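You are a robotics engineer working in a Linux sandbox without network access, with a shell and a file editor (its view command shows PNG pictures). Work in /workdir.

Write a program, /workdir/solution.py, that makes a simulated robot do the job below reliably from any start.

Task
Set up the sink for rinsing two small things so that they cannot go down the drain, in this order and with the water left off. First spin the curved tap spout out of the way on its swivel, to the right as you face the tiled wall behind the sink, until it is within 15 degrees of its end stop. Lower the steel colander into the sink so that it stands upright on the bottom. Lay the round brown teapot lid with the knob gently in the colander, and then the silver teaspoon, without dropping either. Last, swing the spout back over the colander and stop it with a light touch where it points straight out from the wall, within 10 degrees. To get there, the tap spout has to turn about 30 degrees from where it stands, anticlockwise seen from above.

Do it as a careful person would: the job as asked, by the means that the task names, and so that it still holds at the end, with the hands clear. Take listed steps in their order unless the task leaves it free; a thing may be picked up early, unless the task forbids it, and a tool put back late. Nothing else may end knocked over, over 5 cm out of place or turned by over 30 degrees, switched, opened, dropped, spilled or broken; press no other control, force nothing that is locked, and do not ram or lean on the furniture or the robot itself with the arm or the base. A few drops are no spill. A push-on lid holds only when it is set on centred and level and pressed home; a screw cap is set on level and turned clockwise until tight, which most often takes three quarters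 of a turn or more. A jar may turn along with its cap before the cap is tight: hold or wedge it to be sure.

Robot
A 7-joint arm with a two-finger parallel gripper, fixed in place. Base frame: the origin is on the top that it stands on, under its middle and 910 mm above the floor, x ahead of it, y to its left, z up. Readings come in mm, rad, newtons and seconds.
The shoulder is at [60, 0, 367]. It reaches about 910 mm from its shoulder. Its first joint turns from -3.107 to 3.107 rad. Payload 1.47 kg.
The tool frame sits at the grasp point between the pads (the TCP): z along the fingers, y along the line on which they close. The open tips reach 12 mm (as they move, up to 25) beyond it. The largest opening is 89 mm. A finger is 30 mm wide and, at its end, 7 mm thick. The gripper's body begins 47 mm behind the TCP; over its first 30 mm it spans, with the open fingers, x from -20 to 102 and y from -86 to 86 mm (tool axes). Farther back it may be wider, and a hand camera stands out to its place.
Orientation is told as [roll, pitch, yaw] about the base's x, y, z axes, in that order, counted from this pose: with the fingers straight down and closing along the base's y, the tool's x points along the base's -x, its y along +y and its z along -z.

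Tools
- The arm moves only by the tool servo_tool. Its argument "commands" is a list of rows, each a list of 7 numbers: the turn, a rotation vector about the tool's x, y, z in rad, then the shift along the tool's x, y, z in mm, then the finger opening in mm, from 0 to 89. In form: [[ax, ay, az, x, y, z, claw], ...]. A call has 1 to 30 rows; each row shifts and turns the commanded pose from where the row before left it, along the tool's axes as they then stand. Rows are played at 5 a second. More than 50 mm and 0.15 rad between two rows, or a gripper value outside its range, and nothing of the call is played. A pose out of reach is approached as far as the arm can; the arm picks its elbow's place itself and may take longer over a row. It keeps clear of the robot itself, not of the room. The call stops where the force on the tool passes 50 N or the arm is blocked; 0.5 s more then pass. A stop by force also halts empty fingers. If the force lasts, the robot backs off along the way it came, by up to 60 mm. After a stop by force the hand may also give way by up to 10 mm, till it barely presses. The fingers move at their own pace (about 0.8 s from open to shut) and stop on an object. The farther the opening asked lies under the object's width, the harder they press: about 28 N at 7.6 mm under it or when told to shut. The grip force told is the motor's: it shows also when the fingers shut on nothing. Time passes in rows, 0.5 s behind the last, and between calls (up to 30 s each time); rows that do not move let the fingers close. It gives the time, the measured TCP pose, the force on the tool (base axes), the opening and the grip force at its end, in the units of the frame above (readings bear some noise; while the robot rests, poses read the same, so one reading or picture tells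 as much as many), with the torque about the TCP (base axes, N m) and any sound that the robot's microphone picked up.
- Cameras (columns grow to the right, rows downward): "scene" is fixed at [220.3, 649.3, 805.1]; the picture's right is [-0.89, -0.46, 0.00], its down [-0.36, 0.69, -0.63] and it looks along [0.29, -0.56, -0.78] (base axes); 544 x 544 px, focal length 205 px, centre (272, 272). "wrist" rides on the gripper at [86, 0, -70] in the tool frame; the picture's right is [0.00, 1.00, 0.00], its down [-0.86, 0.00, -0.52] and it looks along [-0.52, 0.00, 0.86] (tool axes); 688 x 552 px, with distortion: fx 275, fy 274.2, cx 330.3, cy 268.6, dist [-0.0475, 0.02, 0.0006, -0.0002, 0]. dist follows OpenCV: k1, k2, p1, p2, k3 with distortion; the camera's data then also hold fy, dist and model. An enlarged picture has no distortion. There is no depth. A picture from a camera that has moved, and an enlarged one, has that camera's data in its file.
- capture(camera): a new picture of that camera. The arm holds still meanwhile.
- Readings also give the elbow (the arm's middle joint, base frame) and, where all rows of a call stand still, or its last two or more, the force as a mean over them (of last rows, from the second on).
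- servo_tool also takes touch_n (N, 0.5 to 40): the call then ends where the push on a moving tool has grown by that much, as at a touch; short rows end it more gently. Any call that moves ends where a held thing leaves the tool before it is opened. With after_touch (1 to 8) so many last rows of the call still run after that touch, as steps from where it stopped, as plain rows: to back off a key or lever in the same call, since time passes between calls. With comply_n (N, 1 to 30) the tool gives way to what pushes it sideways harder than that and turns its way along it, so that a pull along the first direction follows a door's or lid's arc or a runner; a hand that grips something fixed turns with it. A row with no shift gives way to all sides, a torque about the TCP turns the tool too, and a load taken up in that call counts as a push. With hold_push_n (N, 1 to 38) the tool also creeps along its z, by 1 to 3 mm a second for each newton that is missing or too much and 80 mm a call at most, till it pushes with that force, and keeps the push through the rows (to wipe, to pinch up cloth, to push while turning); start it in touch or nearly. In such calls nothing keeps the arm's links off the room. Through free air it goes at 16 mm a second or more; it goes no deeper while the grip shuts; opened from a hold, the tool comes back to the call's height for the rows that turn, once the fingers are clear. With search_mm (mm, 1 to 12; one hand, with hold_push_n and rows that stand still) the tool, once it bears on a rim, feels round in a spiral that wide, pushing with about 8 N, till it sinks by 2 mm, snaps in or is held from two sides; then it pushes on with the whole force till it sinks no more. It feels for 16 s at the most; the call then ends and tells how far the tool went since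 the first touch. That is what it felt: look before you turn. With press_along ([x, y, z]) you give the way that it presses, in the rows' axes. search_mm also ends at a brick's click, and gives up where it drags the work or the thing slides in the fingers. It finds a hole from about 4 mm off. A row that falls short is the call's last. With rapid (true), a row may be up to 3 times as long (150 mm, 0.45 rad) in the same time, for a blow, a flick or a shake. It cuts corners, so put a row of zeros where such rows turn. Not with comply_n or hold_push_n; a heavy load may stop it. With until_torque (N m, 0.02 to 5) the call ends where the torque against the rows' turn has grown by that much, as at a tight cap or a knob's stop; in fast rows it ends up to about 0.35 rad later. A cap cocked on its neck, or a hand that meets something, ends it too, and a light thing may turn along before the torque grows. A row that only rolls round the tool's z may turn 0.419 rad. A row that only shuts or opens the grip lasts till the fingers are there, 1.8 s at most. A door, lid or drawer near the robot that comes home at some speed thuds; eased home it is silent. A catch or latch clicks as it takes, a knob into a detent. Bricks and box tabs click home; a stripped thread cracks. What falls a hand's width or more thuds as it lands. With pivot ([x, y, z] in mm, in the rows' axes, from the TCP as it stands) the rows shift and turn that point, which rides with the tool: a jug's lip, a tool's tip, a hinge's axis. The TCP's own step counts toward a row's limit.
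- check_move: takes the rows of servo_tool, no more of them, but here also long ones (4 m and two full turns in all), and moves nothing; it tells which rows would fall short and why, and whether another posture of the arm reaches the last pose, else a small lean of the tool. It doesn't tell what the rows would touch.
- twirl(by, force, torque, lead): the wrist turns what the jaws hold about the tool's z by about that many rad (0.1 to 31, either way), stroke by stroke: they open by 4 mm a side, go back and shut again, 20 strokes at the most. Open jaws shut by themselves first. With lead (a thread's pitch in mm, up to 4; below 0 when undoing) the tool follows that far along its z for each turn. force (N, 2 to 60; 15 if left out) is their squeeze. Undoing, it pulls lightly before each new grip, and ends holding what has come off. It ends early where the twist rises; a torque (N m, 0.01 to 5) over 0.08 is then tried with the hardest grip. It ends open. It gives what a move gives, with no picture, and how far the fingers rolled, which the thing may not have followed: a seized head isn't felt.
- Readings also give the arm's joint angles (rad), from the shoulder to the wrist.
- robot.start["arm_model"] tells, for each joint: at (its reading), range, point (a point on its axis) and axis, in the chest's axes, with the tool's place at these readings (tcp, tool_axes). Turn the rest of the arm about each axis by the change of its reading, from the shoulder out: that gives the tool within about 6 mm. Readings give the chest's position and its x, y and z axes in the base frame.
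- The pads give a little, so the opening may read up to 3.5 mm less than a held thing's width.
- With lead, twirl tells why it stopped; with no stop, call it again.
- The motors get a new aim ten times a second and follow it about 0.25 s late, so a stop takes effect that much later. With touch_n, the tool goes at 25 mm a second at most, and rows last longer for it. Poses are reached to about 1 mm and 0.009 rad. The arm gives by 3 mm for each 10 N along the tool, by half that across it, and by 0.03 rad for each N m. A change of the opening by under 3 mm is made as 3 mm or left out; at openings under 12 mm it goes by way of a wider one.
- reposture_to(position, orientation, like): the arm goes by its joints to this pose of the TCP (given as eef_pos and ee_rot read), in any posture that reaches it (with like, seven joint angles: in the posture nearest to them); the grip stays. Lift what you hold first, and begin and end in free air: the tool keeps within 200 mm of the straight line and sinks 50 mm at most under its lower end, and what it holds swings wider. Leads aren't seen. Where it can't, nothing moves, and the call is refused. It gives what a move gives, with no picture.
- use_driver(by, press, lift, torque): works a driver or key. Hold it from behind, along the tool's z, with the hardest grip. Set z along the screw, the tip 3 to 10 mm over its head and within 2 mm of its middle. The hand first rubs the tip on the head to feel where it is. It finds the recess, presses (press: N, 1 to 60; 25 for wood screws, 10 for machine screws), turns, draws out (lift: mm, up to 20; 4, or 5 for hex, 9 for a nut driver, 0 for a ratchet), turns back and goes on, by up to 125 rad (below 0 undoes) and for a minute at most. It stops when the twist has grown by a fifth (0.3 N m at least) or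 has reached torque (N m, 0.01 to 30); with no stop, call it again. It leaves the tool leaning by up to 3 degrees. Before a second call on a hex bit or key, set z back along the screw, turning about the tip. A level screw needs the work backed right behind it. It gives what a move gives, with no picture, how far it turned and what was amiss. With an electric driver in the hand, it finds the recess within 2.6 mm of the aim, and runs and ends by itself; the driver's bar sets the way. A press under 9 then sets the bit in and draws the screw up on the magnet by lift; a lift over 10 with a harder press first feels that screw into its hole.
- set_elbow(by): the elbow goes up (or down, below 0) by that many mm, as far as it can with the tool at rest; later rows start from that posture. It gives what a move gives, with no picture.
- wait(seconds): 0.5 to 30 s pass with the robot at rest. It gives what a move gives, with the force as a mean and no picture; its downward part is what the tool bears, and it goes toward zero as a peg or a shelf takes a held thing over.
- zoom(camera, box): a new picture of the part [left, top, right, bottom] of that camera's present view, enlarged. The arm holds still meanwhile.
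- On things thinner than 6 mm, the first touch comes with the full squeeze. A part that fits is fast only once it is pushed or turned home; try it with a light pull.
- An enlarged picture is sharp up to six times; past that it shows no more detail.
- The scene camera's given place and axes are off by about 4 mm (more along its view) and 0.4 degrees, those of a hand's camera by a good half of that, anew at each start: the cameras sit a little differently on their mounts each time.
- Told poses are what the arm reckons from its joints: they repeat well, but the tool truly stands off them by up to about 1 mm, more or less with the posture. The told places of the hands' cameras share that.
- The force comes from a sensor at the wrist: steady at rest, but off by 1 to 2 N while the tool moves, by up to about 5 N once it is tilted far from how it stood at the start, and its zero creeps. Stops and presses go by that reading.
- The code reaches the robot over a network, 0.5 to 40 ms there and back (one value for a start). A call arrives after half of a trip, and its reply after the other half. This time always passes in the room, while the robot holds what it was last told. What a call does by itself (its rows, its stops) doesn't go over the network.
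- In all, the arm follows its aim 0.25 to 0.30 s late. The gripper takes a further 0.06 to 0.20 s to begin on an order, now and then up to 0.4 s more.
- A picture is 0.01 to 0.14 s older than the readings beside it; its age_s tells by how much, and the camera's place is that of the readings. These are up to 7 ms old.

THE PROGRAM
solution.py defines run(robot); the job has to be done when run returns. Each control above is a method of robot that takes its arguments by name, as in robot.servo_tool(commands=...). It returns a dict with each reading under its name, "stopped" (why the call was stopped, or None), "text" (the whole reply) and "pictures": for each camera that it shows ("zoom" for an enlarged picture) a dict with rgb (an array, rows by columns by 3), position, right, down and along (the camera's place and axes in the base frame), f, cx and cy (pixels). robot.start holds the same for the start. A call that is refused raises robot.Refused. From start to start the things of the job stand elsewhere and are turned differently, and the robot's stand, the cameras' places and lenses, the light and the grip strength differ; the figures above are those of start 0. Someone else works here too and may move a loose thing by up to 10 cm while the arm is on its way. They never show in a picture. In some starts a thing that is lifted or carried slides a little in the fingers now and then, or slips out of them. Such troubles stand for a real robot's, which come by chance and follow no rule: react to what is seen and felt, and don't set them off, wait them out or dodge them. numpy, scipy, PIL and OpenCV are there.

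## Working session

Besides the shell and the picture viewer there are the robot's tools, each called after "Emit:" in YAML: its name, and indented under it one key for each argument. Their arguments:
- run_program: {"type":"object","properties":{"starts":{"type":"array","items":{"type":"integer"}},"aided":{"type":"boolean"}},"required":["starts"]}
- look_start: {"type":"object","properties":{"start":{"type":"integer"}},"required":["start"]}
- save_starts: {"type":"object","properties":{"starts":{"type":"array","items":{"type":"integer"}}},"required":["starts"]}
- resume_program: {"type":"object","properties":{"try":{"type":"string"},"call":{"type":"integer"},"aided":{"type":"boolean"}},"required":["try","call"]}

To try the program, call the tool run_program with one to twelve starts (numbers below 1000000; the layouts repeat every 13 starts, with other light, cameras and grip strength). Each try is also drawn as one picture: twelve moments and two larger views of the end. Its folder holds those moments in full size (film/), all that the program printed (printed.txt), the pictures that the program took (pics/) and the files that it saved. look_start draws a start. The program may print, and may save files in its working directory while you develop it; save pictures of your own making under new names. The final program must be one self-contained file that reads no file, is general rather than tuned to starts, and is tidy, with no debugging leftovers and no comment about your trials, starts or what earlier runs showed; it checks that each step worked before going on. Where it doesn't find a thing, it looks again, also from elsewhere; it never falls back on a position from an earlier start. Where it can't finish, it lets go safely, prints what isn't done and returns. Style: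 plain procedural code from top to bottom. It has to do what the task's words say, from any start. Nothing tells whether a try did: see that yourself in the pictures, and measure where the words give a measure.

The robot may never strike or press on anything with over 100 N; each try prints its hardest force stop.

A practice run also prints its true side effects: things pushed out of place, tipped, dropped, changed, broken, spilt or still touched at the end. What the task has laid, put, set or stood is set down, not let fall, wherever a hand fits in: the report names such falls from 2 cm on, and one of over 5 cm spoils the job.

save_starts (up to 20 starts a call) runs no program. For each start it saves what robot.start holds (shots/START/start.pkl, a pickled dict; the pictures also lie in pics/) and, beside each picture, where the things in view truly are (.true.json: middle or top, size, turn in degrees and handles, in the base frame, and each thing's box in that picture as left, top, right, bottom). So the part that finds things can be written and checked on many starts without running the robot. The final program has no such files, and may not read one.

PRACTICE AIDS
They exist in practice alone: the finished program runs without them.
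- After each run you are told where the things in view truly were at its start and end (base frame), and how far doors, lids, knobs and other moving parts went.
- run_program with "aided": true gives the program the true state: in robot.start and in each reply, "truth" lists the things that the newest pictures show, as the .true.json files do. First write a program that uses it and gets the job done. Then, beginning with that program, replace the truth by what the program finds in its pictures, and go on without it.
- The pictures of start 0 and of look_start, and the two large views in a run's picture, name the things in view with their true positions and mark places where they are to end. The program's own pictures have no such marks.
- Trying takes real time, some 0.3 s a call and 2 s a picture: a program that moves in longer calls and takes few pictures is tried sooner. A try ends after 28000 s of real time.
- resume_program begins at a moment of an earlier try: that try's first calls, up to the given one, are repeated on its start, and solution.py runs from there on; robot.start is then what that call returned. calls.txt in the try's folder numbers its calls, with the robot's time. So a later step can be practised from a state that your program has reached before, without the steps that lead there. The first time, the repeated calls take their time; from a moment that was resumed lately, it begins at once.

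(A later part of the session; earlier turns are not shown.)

Emit:
run_program:
  starts: [200,201,202,203,204,205,206,207,208,209,210,211]
  aided: true

```text
start 200: the program ran to its end; ended at 162 s after 109 calls; force stops 0; side effects: none; picture: runs/027_start200/film.png
truly, at the start (base frame, mm): tap spout middle [464.0, -558.0, 161.0], turned to 25.0 degrees (shut 8.0, open 60.0); colander middle [20.0, -360.0, 63.0], turned -180.0 degrees; sink top [473.0, -405.0, -138.0], turned -180.0 degrees; teapot lid middle [225.0, -430.0, 20.0], turned -180.0 degrees; teaspoon middle [245.0, -289.0, 7.0], turned -70.0 degrees
truly, at the end (base frame, mm): tap spout middle [481.0, -554.0, 161.0], turned to 1.1 degrees (shut 8.0, open 60.0); colander middle [463.0, -406.0, -75.0], turned 178.0 degrees; sink top [473.0, -405.0, -138.0], turned -180.0 degrees; teapot lid middle [482.0, -407.0, -96.0], turned -101.0 degrees; teaspoon middle [441.0, -419.0, -97.0], turned -87.0 degrees; spray cap middle [331.0, -594.0, 100.0], turned 180.0 degrees; small pump spray middle [331.0, -594.0, 52.0], turned 180.0 degrees; cold tap handle middle [424.0, -597.0, 56.0], turned to -0.0 degrees (shut 0.0, open 75.0); red moose mug middle [313.0, -591.0, 35.0], turned -180.0 degrees; soap dispenser middle [192.0, -588.0, 62.0], turned -180.0 degrees; hot tap handle middle [540.0, -596.0, 56.0], turned to 0.0 degrees (shut 0.0, open 75.0); dish soap middle [95.0, -575.0, 113.0], turned -172.0 degrees; cutlery cup middle [705.0, -515.0, 89.0], turned -180.0 degrees
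truly, parts that move: tap spout turns from 8 (shut) to 60 (open) degrees: 25 at the start, -1.8 to 58 on the way, 1.1 at the end; cold tap handle turns from 0 (shut) to 75 (open) degrees: -0 at the start, -0 to -0 on the way, -0 at the end; hot tap handle turns from 0 (shut) to 75 (open) degrees: 0 at the start, 0 to 0 on the way, 0 at the end; soap pump slides from 0 (shut) to 14 (open) mm: -0 at the start, -0 to -0 on the way, -0 at the end; kettle lid turns from 0 (shut) to 82 (open) degrees: -0 at the start, -0 to -0 on the way, -0 at the end; kettle switch turns from 0 (shut) to 14 (open) degrees: 0 at the start, 0 to 0 on the way, 0 at the end; top drawer slides from 0 (shut) to 595 (open) mm: 0 at the start, 0 to 0 on the way, 0 at the end
All done.

start 201: the program ran to its end; ended at 190 s after 130 calls; force stops 0; side effects: none; picture: runs/027_start201/film.png
truly, at the start (base frame, mm): tap spout middle [514.0, -558.0, 161.0], turned to 25.0 degrees (shut 8.0, open 60.0); colander middle [70.0, -360.0, 63.0], turned -180.0 degrees; sink top [523.0, -405.0, -138.0], turned -180.0 degrees; teapot lid middle [291.0, -390.0, 20.0], turned 174.0 degrees; teaspoon middle [278.0, -239.0, 7.0], turned 80.0 degrees
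truly, at the end (base frame, mm): tap spout middle [531.0, -554.0, 161.0], turned to 0.9 degrees (shut 8.0, open 60.0); colander middle [517.0, -406.0, -75.0], turned 177.0 degrees; sink top [523.0, -405.0, -138.0], turned -180.0 degrees; teapot lid middle [537.0, -406.0, -96.0], turned -107.0 degrees; teaspoon middle [486.0, -422.0, -92.0], turned 90.0 degrees; spray cap middle [381.0, -594.0, 100.0], turned 180.0 degrees; small pump spray middle [381.0, -594.0, 52.0], turned 180.0 degrees; cold tap handle middle [474.0, -597.0, 56.0], turned to -0.0 degrees (shut 0.0, open 75.0); red moose mug middle [363.0, -591.0, 35.0], turned -180.0 degrees; soap dispenser middle [242.0, -588.0, 62.0], turned -180.0 degrees; hot tap handle middle [590.0, -596.0, 56.0], turned to 0.0 degrees (shut 0.0, open 75.0); dish soap middle [145.0, -575.0, 113.0], turned -172.0 degrees; cutlery cup middle [755.0, -515.0, 89.0], turned -180.0 degrees
truly, parts that move: tap spout turns from 8 (shut) to 60 (open) degrees: 25 at the start, -2.5 to 57.7 on the way, 0.9 at the end; soap pump slides from 0 (shut) to 14 (open) mm: -0 at the start, -0 to -0 on the way, -0 at the end; cold tap handle turns from 0 (shut) to 75 (open) degrees: -0 at the start, -0 to -0 on the way, -0 at the end; hot tap handle turns from 0 (shut) to 75 (open) degrees: 0 at the start, 0 to 0 on the way, 0 at the end; top drawer slides from 0 (shut) to 595 (open) mm: 0 at the start, 0 to 0 on the way, 0 at the end; kettle switch turns from 0 (shut) to 14 (open) degrees: 0 at the start, 0 to 0 on the way, 0 at the end; second drawer slides from 0 (shut) to 595 (open) mm: 0 at the start, 0 to 0 on the way, 0 at the end
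All done.

start 202: the program ran to its end; ended at 182 s after 127 calls; force stops 0; side effects: none; picture: runs/027_start202/film.png
truly, at the start (base frame, mm): tap spout middle [464.0, -558.0, 161.0], turned to 25.0 degrees (shut 8.0, open 60.0); colander middle [20.0, -360.0, 63.0], turned -180.0 degrees; sink top [473.0, -405.0, -138.0], turned -180.0 degrees; teapot lid middle [225.0, -430.0, 20.0], turned -180.0 degrees; teaspoon middle [229.0, -232.0, 7.0], turned 83.0 degrees; left crockery cupboard door middle [184.0, -337.0, 759.0], turned to 0.0 degrees (shut 0.0, open 108.0); soap pump middle [192.0, -571.0, 146.0], slid to -0.0 (shut 0.0, open 14.0)
truly, at the end (base frame, mm): tap spout middle [481.0, -554.0, 161.0], turned to 1.3 degrees (shut 8.0, open 60.0); colander middle [462.0, -408.0, -75.0], turned 179.0 degrees; sink top [473.0, -405.0, -138.0], turned -180.0 degrees; teapot lid middle [480.0, -408.0, -96.0], turned -100.0 degrees; teaspoon middle [428.0, -424.0, -91.0], turned 89.0 degrees; spray cap middle [331.0, -594.0, 100.0], turned 180.0 degrees; small pump spray middle [331.0, -594.0, 52.0], turned 180.0 degrees; cold tap handle middle [424.0, -597.0, 56.0], turned to -0.0 degrees (shut 0.0, open 75.0); red moose mug middle [313.0, -591.0, 35.0], turned -180.0 degrees; soap dispenser middle [192.0, -588.0, 62.0], turned -180.0 degrees; hot tap handle middle [540.0, -596.0, 56.0], turned to 0.0 degrees (shut 0.0, open 75.0); dish soap middle [95.0, -575.0, 113.0], turned -172.0 degrees; cutlery cup middle [705.0, -515.0, 89.0], turned -180.0 degrees
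truly, parts that move: tap spout turns from 8 (shut) to 60 (open) degrees: 25 at the start, -0.6 to 58.2 on the way, 1.3 at the end; left crockery cupboard door turns from 0 (shut) to 108 (open) degrees: 0 at the start, 0 to 0 on the way, 0 at the end; soap pump slides from 0 (shut) to 14 (open) mm: -0 at the start, -0 to -0 on the way, -0 at the end; cold tap handle turns from 0 (shut) to 75 (open) degrees: -0 at the start, -0 to -0 on the way, -0 at the end; hot tap handle turns from 0 (shut) to 75 (open) degrees: 0 at the start, 0 to 0 on the way, 0 at the end; kettle lid turns from 0 (shut) to 82 (open) degrees: -0 at the start, -0 to -0 on the way, -0 at the end; kettle switch turns from 0 (shut) to 14 (open) degrees: 0 at the start, 0 to 0 on the way, 0 at the end; top drawer slides from 0 (shut) to 595 (open) mm: 0 at the start, 0 to 0 on the way, 0 at the end
Trying again, as the fingers missed the lid.
All done.

start 203: the program ran to its end; ended at 160 s after 108 calls; force stops 0; side effects: none; picture: runs/027_start203/film.png
truly, at the start (base frame, mm): tap spout middle [464.0, -558.0, 161.0], turned to 25.0 degrees (shut 8.0, open 60.0); colander middle [20.0, -360.0, 63.0], turned -180.0 degrees; sink top [473.0, -405.0, -138.0], turned -180.0 degrees; teapot lid middle [225.0, -430.0, 20.0], turned -180.0 degrees; teaspoon middle [238.0, -251.0, 7.0], turned -60.0 degrees
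truly, at the end (base frame, mm): tap spout middle [483.0, -554.0, 161.0], turned to -1.4 degrees (shut 8.0, open 60.0); colander middle [472.0, -409.0, -75.0], turned -179.0 degrees; sink top [473.0, -405.0, -138.0], turned -180.0 degrees; teapot lid middle [491.0, -408.0, -96.0], turned -100.0 degrees; teaspoon middle [447.0, -422.0, -96.0], turned -92.0 degrees; spray cap middle [331.0, -594.0, 100.0], turned 180.0 degrees; small pump spray middle [331.0, -594.0, 52.0], turned 180.0 degrees; cold tap handle middle [424.0, -597.0, 56.0], turned to -0.0 degrees (shut 0.0, open 75.0); red moose mug middle [313.0, -591.0, 35.0], turned -180.0 degrees; hot tap handle middle [540.0, -596.0, 56.0], turned to 0.0 degrees (shut 0.0, open 75.0); soap dispenser middle [192.0, -588.0, 62.0], turned -180.0 degrees; dish soap middle [95.0, -575.0, 113.0], turned -172.0 degrees; cutlery cup middle [705.0, -515.0, 89.0], turned -180.0 degrees
truly, parts that move: tap spout turns from 8 (shut) to 60 (open) degrees: 25 at the start, -4.1 to 56.4 on the way, -1.4 at the end; cold tap handle turns from 0 (shut) to 75 (open) degrees: -0 at the start, -0 to -0 on the way, -0 at the end; hot tap handle turns from 0 (shut) to 75 (open) degrees: 0 at the start, 0 to 0 on the way, 0 at the end; top drawer slides from 0 (shut) to 595 (open) mm: 0 at the start, 0 to 0 on the way, 0 at the end; soap pump slides from 0 (shut) to 14 (open) mm: -0 at the start, -0 to -0 on the way, -0 at the end; kettle switch turns from 0 (shut) to 14 (open) degrees: 0 at the start, 0 to 0 on the way, 0 at the end
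All done.

start 204: the program ran to its end; ended at 164 s after 114 calls; force stops 0; side effects: none; picture: runs/027_start204/film.png
truly, at the start (base frame, mm): tap spout middle [464.0, -558.0, 161.0], turned to 25.0 degrees (shut 8.0, open 60.0); colander middle [20.0, -360.0, 63.0], turned 180.0 degrees; sink top [473.0, -405.0, -138.0], turned 180.0 degrees; teapot lid middle [242.0, -452.0, 20.0], turned -173.0 degrees; teaspoon middle [385.0, -209.0, 7.0], turned 9.0 degrees; left crockery cupboard door middle [184.0, -337.0, 759.0], turned to 0.0 degrees (shut 0.0, open 108.0)
truly, at the end (base frame, mm): tap spout middle [481.0, -554.0, 161.0], turned to 1.6 degrees (shut 8.0, open 60.0); colander middle [466.0, -405.0, -75.0], turned 178.0 degrees; sink top [473.0, -405.0, -138.0], turned 180.0 degrees; teapot lid middle [485.0, -405.0, -96.0], turned -93.0 degrees; teaspoon middle [432.0, -420.0, -92.0], turned 88.0 degrees; spray cap middle [331.0, -594.0, 100.0], turned 180.0 degrees; small pump spray middle [331.0, -594.0, 52.0], turned 180.0 degrees; cold tap handle middle [423.0, -597.0, 56.0], turned to -0.0 degrees (shut 0.0, open 75.0); red moose mug middle [313.0, -591.0, 35.0], turned 180.0 degrees; soap dispenser middle [192.0, -588.0, 62.0], turned 180.0 degrees; hot tap handle middle [540.0, -596.0, 56.0], turned to 0.0 degrees (shut 0.0, open 75.0); dish soap middle [95.0, -575.0, 113.0], turned -172.0 degrees; cutlery cup middle [705.0, -515.0, 89.0], turned 180.0 degrees
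truly, parts that move: tap spout turns from 8 (shut) to 60 (open) degrees: 25 at the start, -1.4 to 57.2 on the way, 1.6 at the end; left crockery cupboard door turns from 0 (shut) to 108 (open) degrees: 0 at the start, 0 to 0 on the way, 0 at the end; cold tap handle turns from 0 (shut) to 75 (open) degrees: -0 at the start, -0 to -0 on the way, -0 at the end; hot tap handle turns from 0 (shut) to 75 (open) degrees: 0 at the start, 0 to 0 on the way, 0 at the end; soap pump slides from 0 (shut) to 14 (open) mm: -0 at the start, -0 to -0 on the way, -0 at the end; top drawer slides from 0 (shut) to 595 (open) mm: 0 at the start, 0 to 0 on the way, 0 at the end; kettle switch turns from 0 (shut) to 14 (open) degrees: 0 at the start, 0 to 0 on the way, 0 at the end
All done.

start 205: the program ran to its end; ended at 164 s after 110 calls; force stops 0; side effects: none; picture: runs/027_start205/film.png
truly, at the start (base frame, mm): tap spout middle [464.0, -558.0, 161.0], turned to 25.0 degrees (shut 8.0, open 60.0); colander middle [20.0, -360.0, 63.0], turned 180.0 degrees; sink top [473.0, -405.0, -138.0], turned 180.0 degrees; teapot lid middle [238.0, -443.0, 20.0], turned -106.0 degrees; teaspoon middle [319.0, -184.0, 7.0], turned 0.0 degrees
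truly, at the end (base frame, mm): tap spout middle [481.0, -554.0, 161.0], turned to 1.1 degrees (shut 8.0, open 60.0); colander middle [467.0, -405.0, -75.0], turned 180.0 degrees; sink top [473.0, -405.0, -138.0], turned 180.0 degrees; teapot lid middle [487.0, -404.0, -96.0], turned -24.0 degrees; teaspoon middle [435.0, -420.0, -92.0], turned 90.0 degrees; spray cap middle [331.0, -594.0, 100.0], turned 180.0 degrees; small pump spray middle [331.0, -594.0, 52.0], turned 180.0 degrees; cold tap handle middle [423.0, -597.0, 56.0], turned to -0.0 degrees (shut 0.0, open 75.0); red moose mug middle [313.0, -591.0, 35.0], turned 180.0 degrees; soap dispenser middle [192.0, -588.0, 62.0], turned 180.0 degrees; hot tap handle middle [540.0, -596.0, 56.0], turned to 0.0 degrees (shut 0.0, open 75.0); dish soap middle [95.0, -575.0, 113.0], turned -172.0 degrees; cutlery cup middle [705.0, -515.0, 89.0], turned 180.0 degrees
truly, parts that move: tap spout turns from 8 (shut) to 60 (open) degrees: 25 at the start, -2.1 to 57.3 on the way, 1.1 at the end; cold tap handle turns from 0 (shut) to 75 (open) degrees: -0 at the start, -0 to -0 on the way, -0 at the end; hot tap handle turns from 0 (shut) to 75 (open) degrees: 0 at the start, 0 to 0 on the way, 0 at the end; soap pump slides from 0 (shut) to 14 (open) mm: -0 at the start, -0 to -0 on the way, -0 at the end; kettle lid turns from 0 (shut) to 82 (open) degrees: -0 at the start, -0 to -0 on the way, -0 at the end; kettle switch turns from 0 (shut) to 14 (open) degrees: 0 at the start, 0 to 0 on the way, 0 at the end; top drawer slides from 0 (shut) to 595 (open) mm: 0 at the start, 0 to 0 on the way, 0 at the end
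All done.

start 206: the program ran to its end; ended at 168 s after 111 calls; force stops 0; side effects: none; picture: runs/027_start206/film.png
truly, at the start (base frame, mm): tap spout middle [464.0, -558.0, 161.0], turned to 25.0 degrees (shut 8.0, open 60.0); colander middle [20.0, -360.0, 63.0], turned -180.0 degrees; sink top [473.0, -405.0, -138.0], turned -180.0 degrees; teapot lid middle [241.0, -480.0, 20.0], turned 101.0 degrees; teaspoon middle [230.0, -244.0, 7.0], turned -80.0 degrees
truly, at the end (base frame, mm): tap spout middle [481.0, -554.0, 161.0], turned to 0.7 degrees (shut 8.0, open 60.0); colander middle [472.0, -406.0, -75.0], turned 180.0 degrees; sink top [473.0, -405.0, -138.0], turned -180.0 degrees; teapot lid middle [492.0, -406.0, -96.0], turned -179.0 degrees; teaspoon middle [456.0, -418.0, -97.0], turned -81.0 degrees; spray cap middle [331.0, -594.0, 100.0], turned 180.0 degrees; small pump spray middle [331.0, -594.0, 52.0], turned 180.0 degrees; cold tap handle middle [424.0, -597.0, 56.0], turned to -0.0 degrees (shut 0.0, open 75.0); red moose mug middle [313.0, -591.0, 35.0], turned -180.0 degrees; soap dispenser middle [192.0, -588.0, 62.0], turned -180.0 degrees; hot tap handle middle [540.0, -596.0, 56.0], turned to 0.0 degrees (shut 0.0, open 75.0); dish soap middle [95.0, -575.0, 113.0], turned -172.0 degrees; cutlery cup middle [705.0, -515.0, 89.0], turned -180.0 degrees
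truly, parts that move: tap spout turns from 8 (shut) to 60 (open) degrees: 25 at the start, -1.4 to 56.6 on the way, 0.7 at the end; cold tap handle turns from 0 (shut) to 75 (open) degrees: -0 at the start, -0 to -0 on the way, -0 at the end; hot tap handle turns from 0 (shut) to 75 (open) degrees: 0 at the start, 0 to 0 on the way, 0 at the end; soap pump slides from 0 (shut) to 14 (open) mm: -0 at the start, -0 to -0 on the way, -0 at the end; kettle lid turns from 0 (shut) to 82 (open) degrees: -0 at the start, -0 to -0 on the way, -0 at the end; kettle switch turns from 0 (shut) to 14 (open) degrees: 0 at the start, 0 to 0 on the way, 0 at the end; top drawer slides from 0 (shut) to 595 (open) mm: 0 at the start, 0 to 0 on the way, 0 at the end
All done.

start 207: the program ran to its end; ended at 205 s after 145 calls; force stops 0; side effects: none; picture: runs/027_start207/film.png
truly, at the start (base frame, mm): tap spout middle [464.0, -558.0, 161.0], turned to 25.0 degrees (shut 8.0, open 60.0); colander middle [20.0, -360.0, 63.0], turned -180.0 degrees; sink top [473.0, -405.0, -138.0], turned -180.0 degrees; teapot lid middle [242.0, -471.0, 20.0], turned -167.0 degrees; teaspoon middle [238.0, -252.0, 7.0], turned 117.0 degrees
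truly, at the end (base frame, mm): tap spout middle [482.0, -554.0, 161.0], turned to 0.3 degrees (shut 8.0, open 60.0); colander middle [464.0, -408.0, -75.0], turned 180.0 degrees; sink top [473.0, -405.0, -138.0], turned -180.0 degrees; teapot lid middle [484.0, -409.0, -96.0], turned -89.0 degrees; teaspoon middle [434.0, -422.0, -93.0], turned 91.0 degrees; spray cap middle [331.0, -594.0, 100.0], turned 180.0 degrees; small pump spray middle [331.0, -594.0, 52.0], turned 180.0 degrees; cold tap handle middle [424.0, -597.0, 56.0], turned to -0.0 degrees (shut 0.0, open 75.0); red moose mug middle [313.0, -591.0, 35.0], turned -180.0 degrees; soap dispenser middle [192.0, -588.0, 62.0], turned -180.0 degrees; hot tap handle middle [540.0, -596.0, 56.0], turned to 0.0 degrees (shut 0.0, open 75.0); dish soap middle [95.0, -575.0, 113.0], turned -172.0 degrees; cutlery cup middle [705.0, -515.0, 89.0], turned -180.0 degrees
truly, parts that move: tap spout turns from 8 (shut) to 60 (open) degrees: 25 at the start, -1.9 to 57.2 on the way, 0.3 at the end; cold tap handle turns from 0 (shut) to 75 (open) degrees: -0 at the start, -0 to -0 on the way, -0 at the end; hot tap handle turns from 0 (shut) to 75 (open) degrees: 0 at the start, 0 to 0 on the way, 0 at the end; top drawer slides from 0 (shut) to 595 (open) mm: 0 at the start, 0 to 0 on the way, 0 at the end; soap pump slides from 0 (shut) to 14 (open) mm: -0 at the start, -0 to -0 on the way, -0 at the end; kettle switch turns from 0 (shut) to 14 (open) degrees: 0 at the start, 0 to 0 on the way, 0 at the end; second drawer slides from 0 (shut) to 595 (open) mm: 0 at the start, 0 to 0 on the way, 0 at the end
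Trying again, as a finger met the colander.
All done.

start 208: the program ran to its end; ended at 166 s after 109 calls; force stops 0; side effects: none; picture: runs/027_start208/film.png
truly, at the start (base frame, mm): tap spout middle [464.0, -558.0, 161.0], turned to 25.0 degrees (shut 8.0, open 60.0); colander middle [20.0, -360.0, 63.0], turned -180.0 degrees; sink top [473.0, -405.0, -138.0], turned -180.0 degrees; teapot lid middle [225.0, -430.0, 20.0], turned -180.0 degrees; teaspoon middle [223.0, -259.0, 7.0], turned -99.0 degrees
truly, at the end (base frame, mm): tap spout middle [481.0, -554.0, 161.0], turned to 1.7 degrees (shut 8.0, open 60.0); colander middle [463.0, -405.0, -75.0], turned 178.0 degrees; sink top [473.0, -405.0, -138.0], turned -180.0 degrees; teapot lid middle [482.0, -405.0, -96.0], turned -101.0 degrees; teaspoon middle [439.0, -417.0, -95.0], turned -94.0 degrees; spray cap middle [331.0, -594.0, 100.0], turned 180.0 degrees; small pump spray middle [331.0, -594.0, 52.0], turned 180.0 degrees; cold tap handle middle [424.0, -597.0, 56.0], turned to -0.0 degrees (shut 0.0, open 75.0); soap pump middle [192.0, -571.0, 146.0], slid to -0.0 (shut 0.0, open 14.0); red moose mug middle [313.0, -591.0, 35.0], turned -180.0 degrees; soap dispenser middle [192.0, -588.0, 62.0], turned -180.0 degrees; hot tap handle middle [540.0, -596.0, 56.0], turned to 0.0 degrees (shut 0.0, open 75.0); dish soap middle [95.0, -575.0, 113.0], turned -172.0 degrees; cutlery cup middle [705.0, -515.0, 89.0], turned -180.0 degrees
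truly, parts that move: tap spout turns from 8 (shut) to 60 (open) degrees: 25 at the start, -1.2 to 57 on the way, 1.7 at the end; cold tap handle turns from 0 (shut) to 75 (open) degrees: -0 at the start, -0 to -0 on the way, -0 at the end; hot tap handle turns from 0 (shut) to 75 (open) degrees: 0 at the start, 0 to 0 on the way, 0 at the end; soap pump slides from 0 (shut) to 14 (open) mm: -0 at the start, -0 to -0 on the way, -0 at the end; kettle lid turns from 0 (shut) to 82 (open) degrees: -0 at the start, -0 to -0 on the way, -0 at the end; kettle switch turns from 0 (shut) to 14 (open) degrees: 0 at the start, 0 to 0 on the way, 0 at the end; top drawer slides from 0 (shut) to 595 (open) mm: 0 at the start, 0 to 0 on the way, 0 at the end
All done.

start 209: the program ran to its end; ended at 158 s after 111 calls; force stops 0; side effects: none; picture: runs/027_start209/film.png
truly, at the start (base frame, mm): tap spout middle [464.0, -558.0, 161.0], turned to 25.0 degrees (shut 8.0, open 60.0); colander middle [20.0, -360.0, 63.0], turned -180.0 degrees; sink top [473.0, -405.0, -138.0], turned -180.0 degrees; teapot lid middle [230.0, -384.0, 20.0], turned -88.0 degrees; teaspoon middle [309.0, -202.0, 7.0], turned 5.0 degrees
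truly, at the end (base frame, mm): tap spout middle [482.0, -554.0, 161.0], turned to -0.0 degrees (shut 8.0, open 60.0); colander middle [460.0, -403.0, -75.0], turned 178.0 degrees; sink top [473.0, -405.0, -138.0], turned -180.0 degrees; teapot lid middle [479.0, -403.0, -96.0], turned -7.0 degrees; teaspoon middle [429.0, -420.0, -92.0], turned 93.0 degrees; spray cap middle [331.0, -594.0, 100.0], turned 180.0 degrees; small pump spray middle [331.0, -594.0, 52.0], turned 180.0 degrees; cold tap handle middle [424.0, -597.0, 56.0], turned to -0.0 degrees (shut 0.0, open 75.0); red moose mug middle [313.0, -591.0, 35.0], turned -180.0 degrees; soap dispenser middle [192.0, -588.0, 62.0], turned -180.0 degrees; hot tap handle middle [540.0, -596.0, 56.0], turned to 0.0 degrees (shut 0.0, open 75.0); dish soap middle [95.0, -575.0, 113.0], turned -172.0 degrees; cutlery cup middle [705.0, -515.0, 89.0], turned -180.0 degrees
truly, parts that move: tap spout turns from 8 (shut) to 60 (open) degrees: 25 at the start, -3.6 to 55.9 on the way, -0 at the end; cold tap handle turns from 0 (shut) to 75 (open) degrees: -0 at the start, -0 to -0 on the way, -0 at the end; hot tap handle turns from 0 (shut) to 75 (open) degrees: 0 at the start, 0 to 0 on the way, 0 at the end; soap pump slides from 0 (shut) to 14 (open) mm: -0 at the start, -0 to -0 on the way, -0 at the end; top drawer slides from 0 (shut) to 595 (open) mm: 0 at the start, 0 to 0 on the way, 0 at the end; kettle switch turns from 0 (shut) to 14 (open) degrees: 0 at the start, 0 to 0 on the way, 0 at the end
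All done.

start 210: the program ran to its end; ended at 166 s after 109 calls; force stops 0; side effects: none; picture: runs/027_start210/film.png
truly, at the start (base frame, mm): tap spout middle [464.0, -558.0, 161.0], turned to 25.0 degrees (shut 8.0, open 60.0); colander middle [20.0, -360.0, 63.0], turned 180.0 degrees; sink top [473.0, -405.0, -138.0], turned 180.0 degrees; teapot lid middle [231.0, -455.0, 20.0], turned -1.0 degrees; teaspoon middle [220.0, -230.0, 7.0], turned -90.0 degrees
truly, at the end (base frame, mm): tap spout middle [481.0, -554.0, 161.0], turned to 1.3 degrees (shut 8.0, open 60.0); colander middle [467.0, -406.0, -75.0], turned 179.0 degrees; sink top [473.0, -405.0, -138.0], turned 180.0 degrees; teapot lid middle [486.0, -406.0, -96.0], turned 79.0 degrees; teaspoon middle [449.0, -415.0, -97.0], turned -87.0 degrees; spray cap middle [331.0, -594.0, 100.0], turned 180.0 degrees; small pump spray middle [331.0, -594.0, 52.0], turned 180.0 degrees; cold tap handle middle [423.0, -597.0, 56.0], turned to -0.0 degrees (shut 0.0, open 75.0); red moose mug middle [313.0, -591.0, 35.0], turned 180.0 degrees; soap pump middle [192.0, -571.0, 146.0], slid to -0.0 (shut 0.0, open 14.0); soap dispenser middle [192.0, -588.0, 62.0], turned 180.0 degrees; hot tap handle middle [540.0, -596.0, 56.0], turned to 0.0 degrees (shut 0.0, open 75.0); dish soap middle [95.0, -575.0, 113.0], turned -172.0 degrees; cutlery cup middle [705.0, -515.0, 89.0], turned 180.0 degrees
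truly, parts that move: tap spout turns from 8 (shut) to 60 (open) degrees: 25 at the start, -1.5 to 57 on the way, 1.3 at the end; cold tap handle turns from 0 (shut) to 75 (open) degrees: -0 at the start, -0 to -0 on the way, -0 at the end; hot tap handle turns from 0 (shut) to 75 (open) degrees: 0 at the start, 0 to 0 on the way, 0 at the end; soap pump slides from 0 (shut) to 14 (open) mm: -0 at the start, -0 to -0 on the way, -0 at the end; kettle switch turns from 0 (shut) to 14 (open) degrees: 0 at the start, 0 to 0 on the way, 0 at the end; top drawer slides from 0 (shut) to 595 (open) mm: 0 at the start, 0 to 0 on the way, 0 at the end
All done.

start 211: the program ran to its end; ended at 169 s after 109 calls; force stops 0; side effects: none; picture: runs/027_start211/film.png
truly, at the start (base frame, mm): tap spout middle [464.0, -558.0, 161.0], turned to 25.0 degrees (shut 8.0, open 60.0); colander middle [20.0, -360.0, 63.0], turned -180.0 degrees; sink top [473.0, -405.0, -138.0], turned -180.0 degrees; teapot lid middle [228.0, -378.0, 20.0], turned -1.0 degrees; teaspoon middle [249.0, -231.0, 7.0], turned -109.0 degrees
truly, at the end (base frame, mm): tap spout middle [481.0, -554.0, 161.0], turned to 1.4 degrees (shut 8.0, open 60.0); colander middle [461.0, -405.0, -75.0], turned 177.0 degrees; sink top [473.0, -405.0, -138.0], turned -180.0 degrees; teapot lid middle [480.0, -406.0, -96.0], turned 78.0 degrees; teaspoon middle [452.0, -412.0, -98.0], turned -80.0 degrees; spray cap middle [331.0, -594.0, 100.0], turned 180.0 degrees; small pump spray middle [331.0, -594.0, 52.0], turned 180.0 degrees; cold tap handle middle [424.0, -597.0, 56.0], turned to -0.0 degrees (shut 0.0, open 75.0); red moose mug middle [313.0, -591.0, 35.0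], turned -180.0 degrees; soap dispenser middle [192.0, -588.0, 62.0], turned -180.0 degrees; hot tap handle middle [540.0, -596.0, 56.0], turned to 0.0 degrees (shut 0.0, open 75.0); dish soap middle [95.0, -575.0, 113.0], turned -172.0 degrees; cutlery cup middle [705.0, -515.0, 89.0], turned -180.0 degrees
truly, parts that move: tap spout turns from 8 (shut) to 60 (open) degrees: 25 at the start, -1.4 to 57.6 on the way, 1.4 at the end; cold tap handle turns from 0 (shut) to 75 (open) degrees: -0 at the start, -0 to -0 on the way, -0 at the end; hot tap handle turns from 0 (shut) to 75 (open) degrees: 0 at the start, 0 to 0 on the way, 0 at the end; soap pump slides from 0 (shut) to 14 (open) mm: -0 at the start, -0 to -0 on the way, -0 at the end; kettle lid turns from 0 (shut) to 82 (open) degrees: -0 at the start, -0 to -0 on the way, -0 at the end; top drawer slides from 0 (shut) to 595 (open) mm: 0 at the start, 0 to 0 on the way, 0 at the end; kettle switch turns from 0 (shut) to 14 (open) degrees: 0 at the start, 0 to 0 on the way, 0 at the end
All done.
```

```bash
cd /workdir && ls dev && cat dev/build.sh && wc -l dev/motion.py dev/vis0.py dev/steps.py && cat dev/motion.py
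```

```text
aided1.py
build.sh
cam.py
ds.py
env.py
env2.py
env_old.py
hook.py
kin.py
l.sh
lib0.py
mont.py
motion.py
ov.py
p.sh
plan.py
res.py
st.sh
stage1.py
stage2.py
stage3.py
stage4.py
steps.py
steps_a.py
sub.py
sum.py
t1.py
t10.py
t11.py
t12.py
t13.py
t14.py
t15.py
t16.py
t17.py
t18.py
t19.py
t2.py
t20.py
t21.py
t22.py
t23.py
t24.py
t25.py
t26.py
t3.py
t30.py
t31.py
t32.py
t33.py
t34.py
t35.py
t36.py
t4.py
t5.py
t6.py
t7.py
t8.py
t9.py
vis0.py
vis_old.py
cd /workdir/dev; cat motion.py vis0.py steps.py $* > ../solution.py
  192 dev/motion.py
  183 dev/vis0.py
  234 dev/steps.py
  609 total
"""Set up the sink for rinsing: spout aside, colander in, lid and spoon into it, spout back.

Lengths are in mm and angles in degrees. Everything is found with the hand's camera.
"""
import cv2
import numpy as np
from scipy.ndimage import map_coordinates
from scipy.spatial.transform import Rotation

UP = np.array([0.0, 0.0, 1.0])
DOWN = np.diag([-1.0, 1.0, -1.0])       # tool axes with the fingers straight down
CAMERA = np.array([86.0, 0.0, -70.0])   # the hand's camera in the tool frame
SHOULDER = np.array([60.0, 0.0, 367.0])
WRIST_BACK = 247.0                      # from the TCP back to the wrist

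SINK_DEPTH = 138.0
TAP_PIVOT = (10.6, -187.7)              # the spout's swivel, from the middle of the sink
SPOUT_ASIDE = 56.0                      # 0 is straight out from the wall, the end stop is at 60
FORK_PLAY = 3.3                         # the turn of the spout from the fork's middle to a finger
RIM_HEIGHT = 124.0                      # of the colander
LID_LEAN = 20.0                         # the hand leans away from the bottles behind the lid

# Where the camera goes to look: x, y, z from the middle of the sink, and the hand's yaw and pitch.
SINK_VIEWS = [(0, 10, 210, 90, 25), (-15, 30, 240, 105, 25)]
SPOUT_VIEWS = [(-105, -5, 290, 125, 50), (-10, 25, 300, 100, 45)]
COLANDER_VIEWS = [(-370, 70, 320, 45, 35), (-440, 30, 320, 45, 35), (-310, 50, 320, 60, 35)]
LID_VIEWS = [(-220, 20, 240, 45, 22), (-300, 60, 260, 45, 25), (-170, 175, 250, 90, 25)]
SPOON_VIEWS = [(-170, 175, 250, 90, 25), (-70, 205, 230, 90, 25), (-240, 60, 250, 90, 25), (-300, 100, 260, 45, 25)]

arm = {}    # the latest readings, and the camera's measured offset on its mount
sink = {}   # the sink's middle at counter height, and its turn


class Mishap(Exception):
    """A step did not go as planned."""


# Geometry

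def turn(axis, angle):
    return Rotation.from_euler(axis, angle, degrees=True).as_matrix()


def heading(angle):
    return np.array([np.cos(np.radians(angle)), np.sin(np.radians(angle)), 0.0])


def at_height(point, z):
    return np.array([point[0], point[1], z], float)


def hand(yaw, pitch=0.0, roll=0.0):
    """Tool axes. At yaw 90 the camera is on the -y side; pitch points the fingers to that side."""
    return turn("z", yaw) @ DOWN @ turn("y", pitch) @ turn("x", roll)


def by_sink(x, y, z):
    """A point told from the sink's middle, with y away from the wall."""
    return sink["middle"] + turn("z", sink["yaw"]) @ [x, y, z]


def from_sink(point):
    return (point - sink["middle"]) @ turn("z", sink["yaw"])


# Moving

def read(reply):
    arm["place"] = np.array(reply["eef_pos"], float)
    arm["axes"] = Rotation.from_euler("xyz", reply["ee_rot"]).as_matrix() @ DOWN
    arm["width"] = reply["gripper_width"]
    arm["force"] = np.array(reply["contact_force"], float)
    arm["elbow"] = reply["elbow"][2]
    return reply.get("stopped")


def rows_through(poses, step):
    """Servo rows from the present pose through these poses, at most step mm each."""
    rows, place, axes = [], arm["place"], arm["axes"]
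    for next_place, next_axes in poses:
        shift = next_place - place
        spin = Rotation.from_matrix(axes.T @ next_axes).as_rotvec()
        count = 1 + int(max(np.linalg.norm(shift) / step, np.linalg.norm(spin) / 0.13))
        for i in range(count):
            now = axes @ Rotation.from_rotvec(spin * i / count).as_matrix()
            rows.append([*(spin / count).tolist(), *(now.T @ shift / count).tolist(), arm["claw"]])
        place, axes = next_place, next_axes
    return rows


def check_hold():
    if arm["held"] and arm["width"] < 2.0:
        name, arm["held"], arm["free at"] = arm["held"], None, (arm["place"], arm["axes"])
        raise Mishap(f"the {name} slipped out of the fingers")


def keep_elbow_out(robot):
    """Keep the elbow out to the side, as a raised one would meet the wall cupboards."""
    wrist = arm["place"] - WRIST_BACK * arm["axes"][:, 2]
    change = SHOULDER[2] + 50 + 0.35 * (wrist[2] - SHOULDER[2]) - arm["elbow"]
    if not -25 < change < 60:
        read(robot.set_elbow(by=float(change)))
        check_hold()


def move(robot, place, axes=None, claw=None, step=40.0):
    """Go straight to a pose through free air."""
    axes = arm["axes"] if axes is None else axes
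    arm["claw"] = arm["claw"] if claw is None else float(claw)
    for _ in range(15):
        rows = rows_through([(place, axes)], step)
        stopped = read(robot.servo_tool(commands=rows[:8]))
        check_hold()
        if stopped:
            raise Mishap(f"the arm was stopped on its way: {stopped}")
        keep_elbow_out(robot)
        if len(rows) <= 8 and np.linalg.norm(place - arm["place"]) < 2.5:
            arm["free at"] = place, axes
            return
    raise Mishap("a pose is out of reach")


def glide(robot, poses, force, step):
    """Go slowly through the poses; tell whether a rise of the force ended the move."""
    rows = rows_through(poses, step)
    for first in range(0, len(rows), 30):
        stopped = read(robot.servo_tool(commands=rows[first:first + 30], touch_n=force))
        check_hold()
        if stopped:
            return True
    return False


def feel(robot, place, axes, force, step):
    """Go slowly to a pose; tell whether something was touched. The force reading is noisy
    in motion, so a touch counts only when it comes again at the same place."""
    touch = np.full(3, np.inf)
    while glide(robot, [(place, axes)], force, step):
        if np.linalg.norm(arm["place"] - touch) < 2:
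            return True
        touch = arm["place"]
    return False


def feel_down(robot, z, force):
    return feel(robot, at_height(arm["place"], z), arm["axes"], force, step=3)


def grip(robot, opening):
    arm["claw"], arm["held"] = float(opening), None
    read(robot.servo_tool(commands=[[0, 0, 0, 0, 0, 0, arm["claw"]]]))


def take(robot, name, least, most):
    """Shut the fingers and check by their opening that they hold the thing."""
    opening = arm["claw"]
    grip(robot, 0)
    if not least < arm["width"] < most:
        grip(robot, opening)
        raise Mishap(f"the fingers missed the {name}")
    arm["held"], arm["taken at"] = name, (arm["place"], arm["axes"])


def rise(robot):
    """Get above the sink and the small things, but no higher, as the wall cupboards hang low."""
    if arm["place"][2] < 95:
        move(robot, at_height(arm["place"], 100))


def let_go(robot, opening):
    """Open the fingers a little and draw them back along their length."""
    grip(robot, opening)
    move(robot, arm["place"] - 60 * arm["axes"][:, 2], step=15)
    rise(robot)


def swing_elbow_out(robot):
    """Go by short joint steps, through an upright posture, to one with the elbow out to the left."""
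    model, joints = robot.start["arm_model"], np.array(robot.start["joint angles"])
    for goal in ([joints[0], 0, -joints[0], 1.95, 0, 1.2, joints[6]],
                 [1.6, 0, -1.6, 1.95, 0, 1.2, 1.57],
                 [1.31, 1.18, -1.94, 2.04, 1.05, 1.69, 0.73]):
        for joints in np.linspace(joints, goal, 2 + int(np.abs(goal - joints).max() / 1.3))[1:]:
            place, axes = np.array(model["tcp"]), np.array(model["tool_axes"]).T
            for i in reversed(range(7)):
                spin = Rotation.from_rotvec(np.array(model["axis"][i]) * (joints[i] - model["at"][i])).as_matrix()
                place, axes = spin @ (place - model["point"][i]) + model["point"][i], spin @ axes
            if read(robot.reposture_to(position=(place + robot.start["chest position"]).tolist(),
                                       orientation=Rotation.from_matrix(axes @ DOWN).as_euler("xyz").tolist(),
                                       like=joints.tolist())):
                raise Mishap("the arm was stopped while changing its posture")
```

```bash
cd /workdir && cat dev/steps.py
```

```text
# Looking round

def look(robot, camera, axes):
    move(robot, camera - axes @ CAMERA, axes, claw=89)
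    return picture(robot)


def look_by_sink(robot, x, y, z, yaw, pitch):
    return look(robot, by_sink(x, y, z), hand(sink["yaw"] + yaw, pitch))


def search(robot, name, see, least, viewpoints):
    """Look from one viewpoint after another until the thing is seen clearly; take the best sighting."""
    sightings = []
    for viewpoint in viewpoints:
        sightings.append(see(look_by_sink(robot, *viewpoint)))
        if sightings[-1][0] > least + 0.12:
            break
    score, place, yaw = max(sightings, key=lambda sighting: sighting[0])
    if score < least:
        raise Mishap(f"the {name} is not to be seen")
    return place, yaw


def confirm(robot, name, see, least, place):
    """Look once more from close by, since someone may have moved the thing meanwhile."""
    score, now, _ = see(picture(robot))
    if score < least or np.linalg.norm(now - place) > 7:
        raise Mishap(f"the {name} is no longer where it was seen")


def look_into_colander(robot):
    """A picture from above the sink, and the colander's place if it stands upright on the bottom."""
    view = look_by_sink(robot, *SINK_VIEWS[0])
    score, middle, _ = see_colander(view, foot=-SINK_DEPTH)
    return view, middle if score > 0.5 else None


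# The steps: each looks first, and tells True if it sees its work done; else it has a go at it

def find_sink(robot):
    for x, y in ((430, -330), (320, -300), (560, -300)):
        view = look(robot, np.array([x, y, 330.0]), hand(90, 28))
        calibrate_camera(view)
        score, sink["middle"], sink["yaw"] = see_sink(view)
        if score > 0.6:
            sink["middle"], sink["yaw"] = search(robot, "sink", see_sink, 0.6, SINK_VIEWS)
            return True
    raise Mishap("the sink is not to be seen")


def fork(angle, back=0.0):
    """The pose with one finger on each side of the spout, when that stands at this angle."""
    axes = hand(sink["yaw"] + 104 + 0.65 * angle, 50)
    return by_sink(*TAP_PIVOT, 179) + 102 * heading(sink["yaw"] + 90 + angle) - back * axes[:, 2], axes


def swing_spout(robot, goal):
    """One finger of the open fork swings the spout, and the other stops it lightly at the goal."""
    _, angle = search(robot, "spout", see_spout, 0.4, SPOUT_VIEWS)
    if abs(angle - goal) < 5:
        return True
    move(robot, *fork(angle, 70), claw=36)
    if feel(robot, *fork(angle), 4, step=8):
        raise Mishap("a finger met the spout")
    way = np.sign(goal - angle)
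    arc = np.linspace(angle, goal + (FORK_PLAY + 2) * way, 10)[1:]
    if glide(robot, [fork(part) for part in arc], 9, step=12):
        raise Mishap("the spout met with resistance")
    glide(robot, [fork(goal - FORK_PLAY * way)], 5, step=4)
    move(robot, *fork(goal))
    move(robot, *fork(goal, 70), step=20)
    return False


def swing_spout_aside(robot):
    return swing_spout(robot, SPOUT_ASIDE)


def swing_spout_back(robot):
    return swing_spout(robot, 0.0)


def rim_grasp(middle, side):
    """The pose that pinches the colander's rim on this side, leaning as its wall does."""
    return middle + 117 * UP + 111 * heading(side), hand(side + 90, 0, -20)


def lower_colander(robot):
    if look_into_colander(robot)[1] is not None:
        return True
    middle, yaw = search(robot, "colander", see_colander, 0.3, COLANDER_VIEWS)
    place, axes = rim_grasp(middle, np.clip(sink["yaw"] + 45, yaw + 33, yaw + 90))

    # Close to the base the arm can't fold enough for that grip; another one first moves it out.
    out, wrist = np.zeros(3), place - WRIST_BACK * axes[:, 2] - SHOULDER
    too_close = np.linalg.norm(wrist[:2]) < 225
    if too_close:
        while np.linalg.norm((wrist + out)[:2]) < 240:
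            out += 2 * heading(sink["yaw"] - 45)
        axes = axes @ turn("z", 180) @ turn("y", 24)

    move(robot, place - 65 * axes[:, 2], axes, claw=40)
    confirm(robot, "colander", see_colander, 0.3, middle)
    if feel(robot, place, axes, 4, step=8):
        raise Mishap("a finger met the colander")
    take(robot, "colander", 3, 20)
    move(robot, place + 20 * UP, step=10)
    if too_close:
        move(robot, place + 20 * UP + out, step=15)
        feel_down(robot, place[2] - 15, 3)
        let_go(robot, 22)
        return False

    goal, axes = rim_grasp(by_sink(0.5, 3, -SINK_DEPTH), sink["yaw"] + 45)
    x, y, _ = from_sink(place)
    move(robot, by_sink(x + 10, max(y, 118), 173), axes, step=20)
    move(robot, by_sink(-20, 118, 173), step=25)
    move(robot, at_height(goal, 173), step=25)
    for nudge in (0, 7, -7, 0):     # an early touch is a handle on the sink's edge
        move(robot, goal + 36 * UP + nudge * heading(sink["yaw"]), step=15)
        if not feel_down(robot, goal[2] - 20, 3):
            raise Mishap("the bottom of the sink was not felt")
        if arm["place"][2] < goal[2] + 7:
            break
    arm["held"] = None
    move(robot, arm["place"] + 5 * axes[:, 1], claw=20)
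    let_go(robot, 20)
    return False


def lay_lid(robot):
    view, middle = look_into_colander(robot)
    if middle is None:
        raise Mishap("the colander is not upright in the sink")
    score, place, _ = see_lid(view, foot=26 - SINK_DEPTH)
    if score > 0.5 and np.linalg.norm((place - middle)[:2]) < 80:
        return True
    place, _ = search(robot, "lid", see_lid, 0.55, LID_VIEWS)
    axes = hand(sink["yaw"] - 80, -LID_LEAN)
    knob = at_height(place + 3.5 * heading(sink["yaw"] + 100), 52)
    move(robot, knob - 50 * axes[:, 2] + 30 * heading(sink["yaw"] + 90), axes, claw=44)
    move(robot, knob - 50 * axes[:, 2])
    confirm(robot, "lid", see_lid, 0.55, place)
    if feel(robot, knob, axes, 2.5, step=5) and arm["place"][2] > knob[2] + 5:
        raise Mishap("a finger met the lid")
    take(robot, "lid", 12, 26)
    move(robot, knob - 22 * axes[:, 2], step=10)
    goal = middle + 22 * heading(sink["yaw"])
    move(robot, at_height(goal, 73), hand(sink["yaw"], -LID_LEAN), step=25)
    move(robot, at_height(goal, -40), step=25)
    if not feel_down(robot, -77, 2):
        raise Mishap("the bottom of the colander was not felt")
    grip(robot, 34)
    move(robot, at_height(goal, 0), step=15)
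    rise(robot)
    return False


def lay_spoon(robot):
    view, middle = look_into_colander(robot)
    if middle is None:
        raise Mishap("the colander is not upright in the sink")
    if "without spoon" in sink and new_area(sink["without spoon"], view, middle) > 600:
        return True
    centre, yaw = search(robot, "spoon", see_spoon, 0.56, SPOON_VIEWS)
    place, axes = centre - 8 * heading(yaw), hand((yaw + 20) % 180 - 20)
    move(robot, at_height(place, 85), axes, claw=24)
    confirm(robot, "spoon", see_spoon, 0.5, centre)
    move(robot, at_height(place, 38))
    for opening in (24, 14):    # a high touch is a finger on the sink's edge; a narrow grip fits in beside it
        grip(robot, opening)
        feel_down(robot, 15, 2)
        move(robot, arm["place"] + 2 * UP)
        if arm["place"][2] < 29:
            break
    take(robot, "spoon", 4, 12)
    sink["without spoon"] = view
    move(robot, at_height(place, 50), step=10)
    goal = middle + turn("z", sink["yaw"]) @ [-36, (centre - place) @ axes[:, 0] - 10, 0]
    move(robot, at_height(goal, 55), hand(sink["yaw"] + 90, 15), step=25)
    move(robot, at_height(goal, -50), step=25)
    if not feel_down(robot, -95, 1.5):
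        raise Mishap("the bottom of the colander was not felt")
    let_go(robot, 16)
    return False


def recover(robot):
    """Set down what is still held where it was taken, and go back into free air."""
    if arm["held"]:
        place, axes = arm["taken at"]
        try:
            move(robot, at_height(arm["place"], place[2] + 50), step=15)
            move(robot, place + 50 * UP, axes, step=20)
        except Mishap as mishap:
            print(f"While putting it back, {mishap}.")
        feel_down(robot, place[2] - SINK_DEPTH, 2.5)
        let_go(robot, arm["width"] + 14)
    move(robot, *arm["free at"], step=15)
    rise(robot)


def carry_out(robot, step):
    for _ in range(6):
        try:
            if step(robot):
                return True
        except Mishap as mishap:
            print(f"Trying again, as {mishap}.")
            recover(robot)
    return False


def run(robot):
    arm.update({"claw": 89.0, "held": None, "camera offset": np.zeros(3)})
    sink.clear()
    read(robot.start)
    to_do = [("finding the sink", find_sink),
             ("swinging the spout aside", swing_spout_aside),
             ("lowering the colander into the sink", lower_colander),
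             ("laying the teapot lid in the colander", lay_lid),
             ("laying the teaspoon in the colander", lay_spoon),
             ("swinging the spout back", swing_spout_back)]
    try:
        swing_elbow_out(robot)
        arm["free at"] = arm["place"], arm["axes"]
        while to_do and carry_out(robot, to_do[0][1]):
            to_do.pop(0)
    except (Mishap, robot.Refused) as trouble:
        print(f"Stopping, as {trouble}.")
    print("Not done: " + ", ".join(name for name, _ in to_do) + "." if to_do else "All done.")
```

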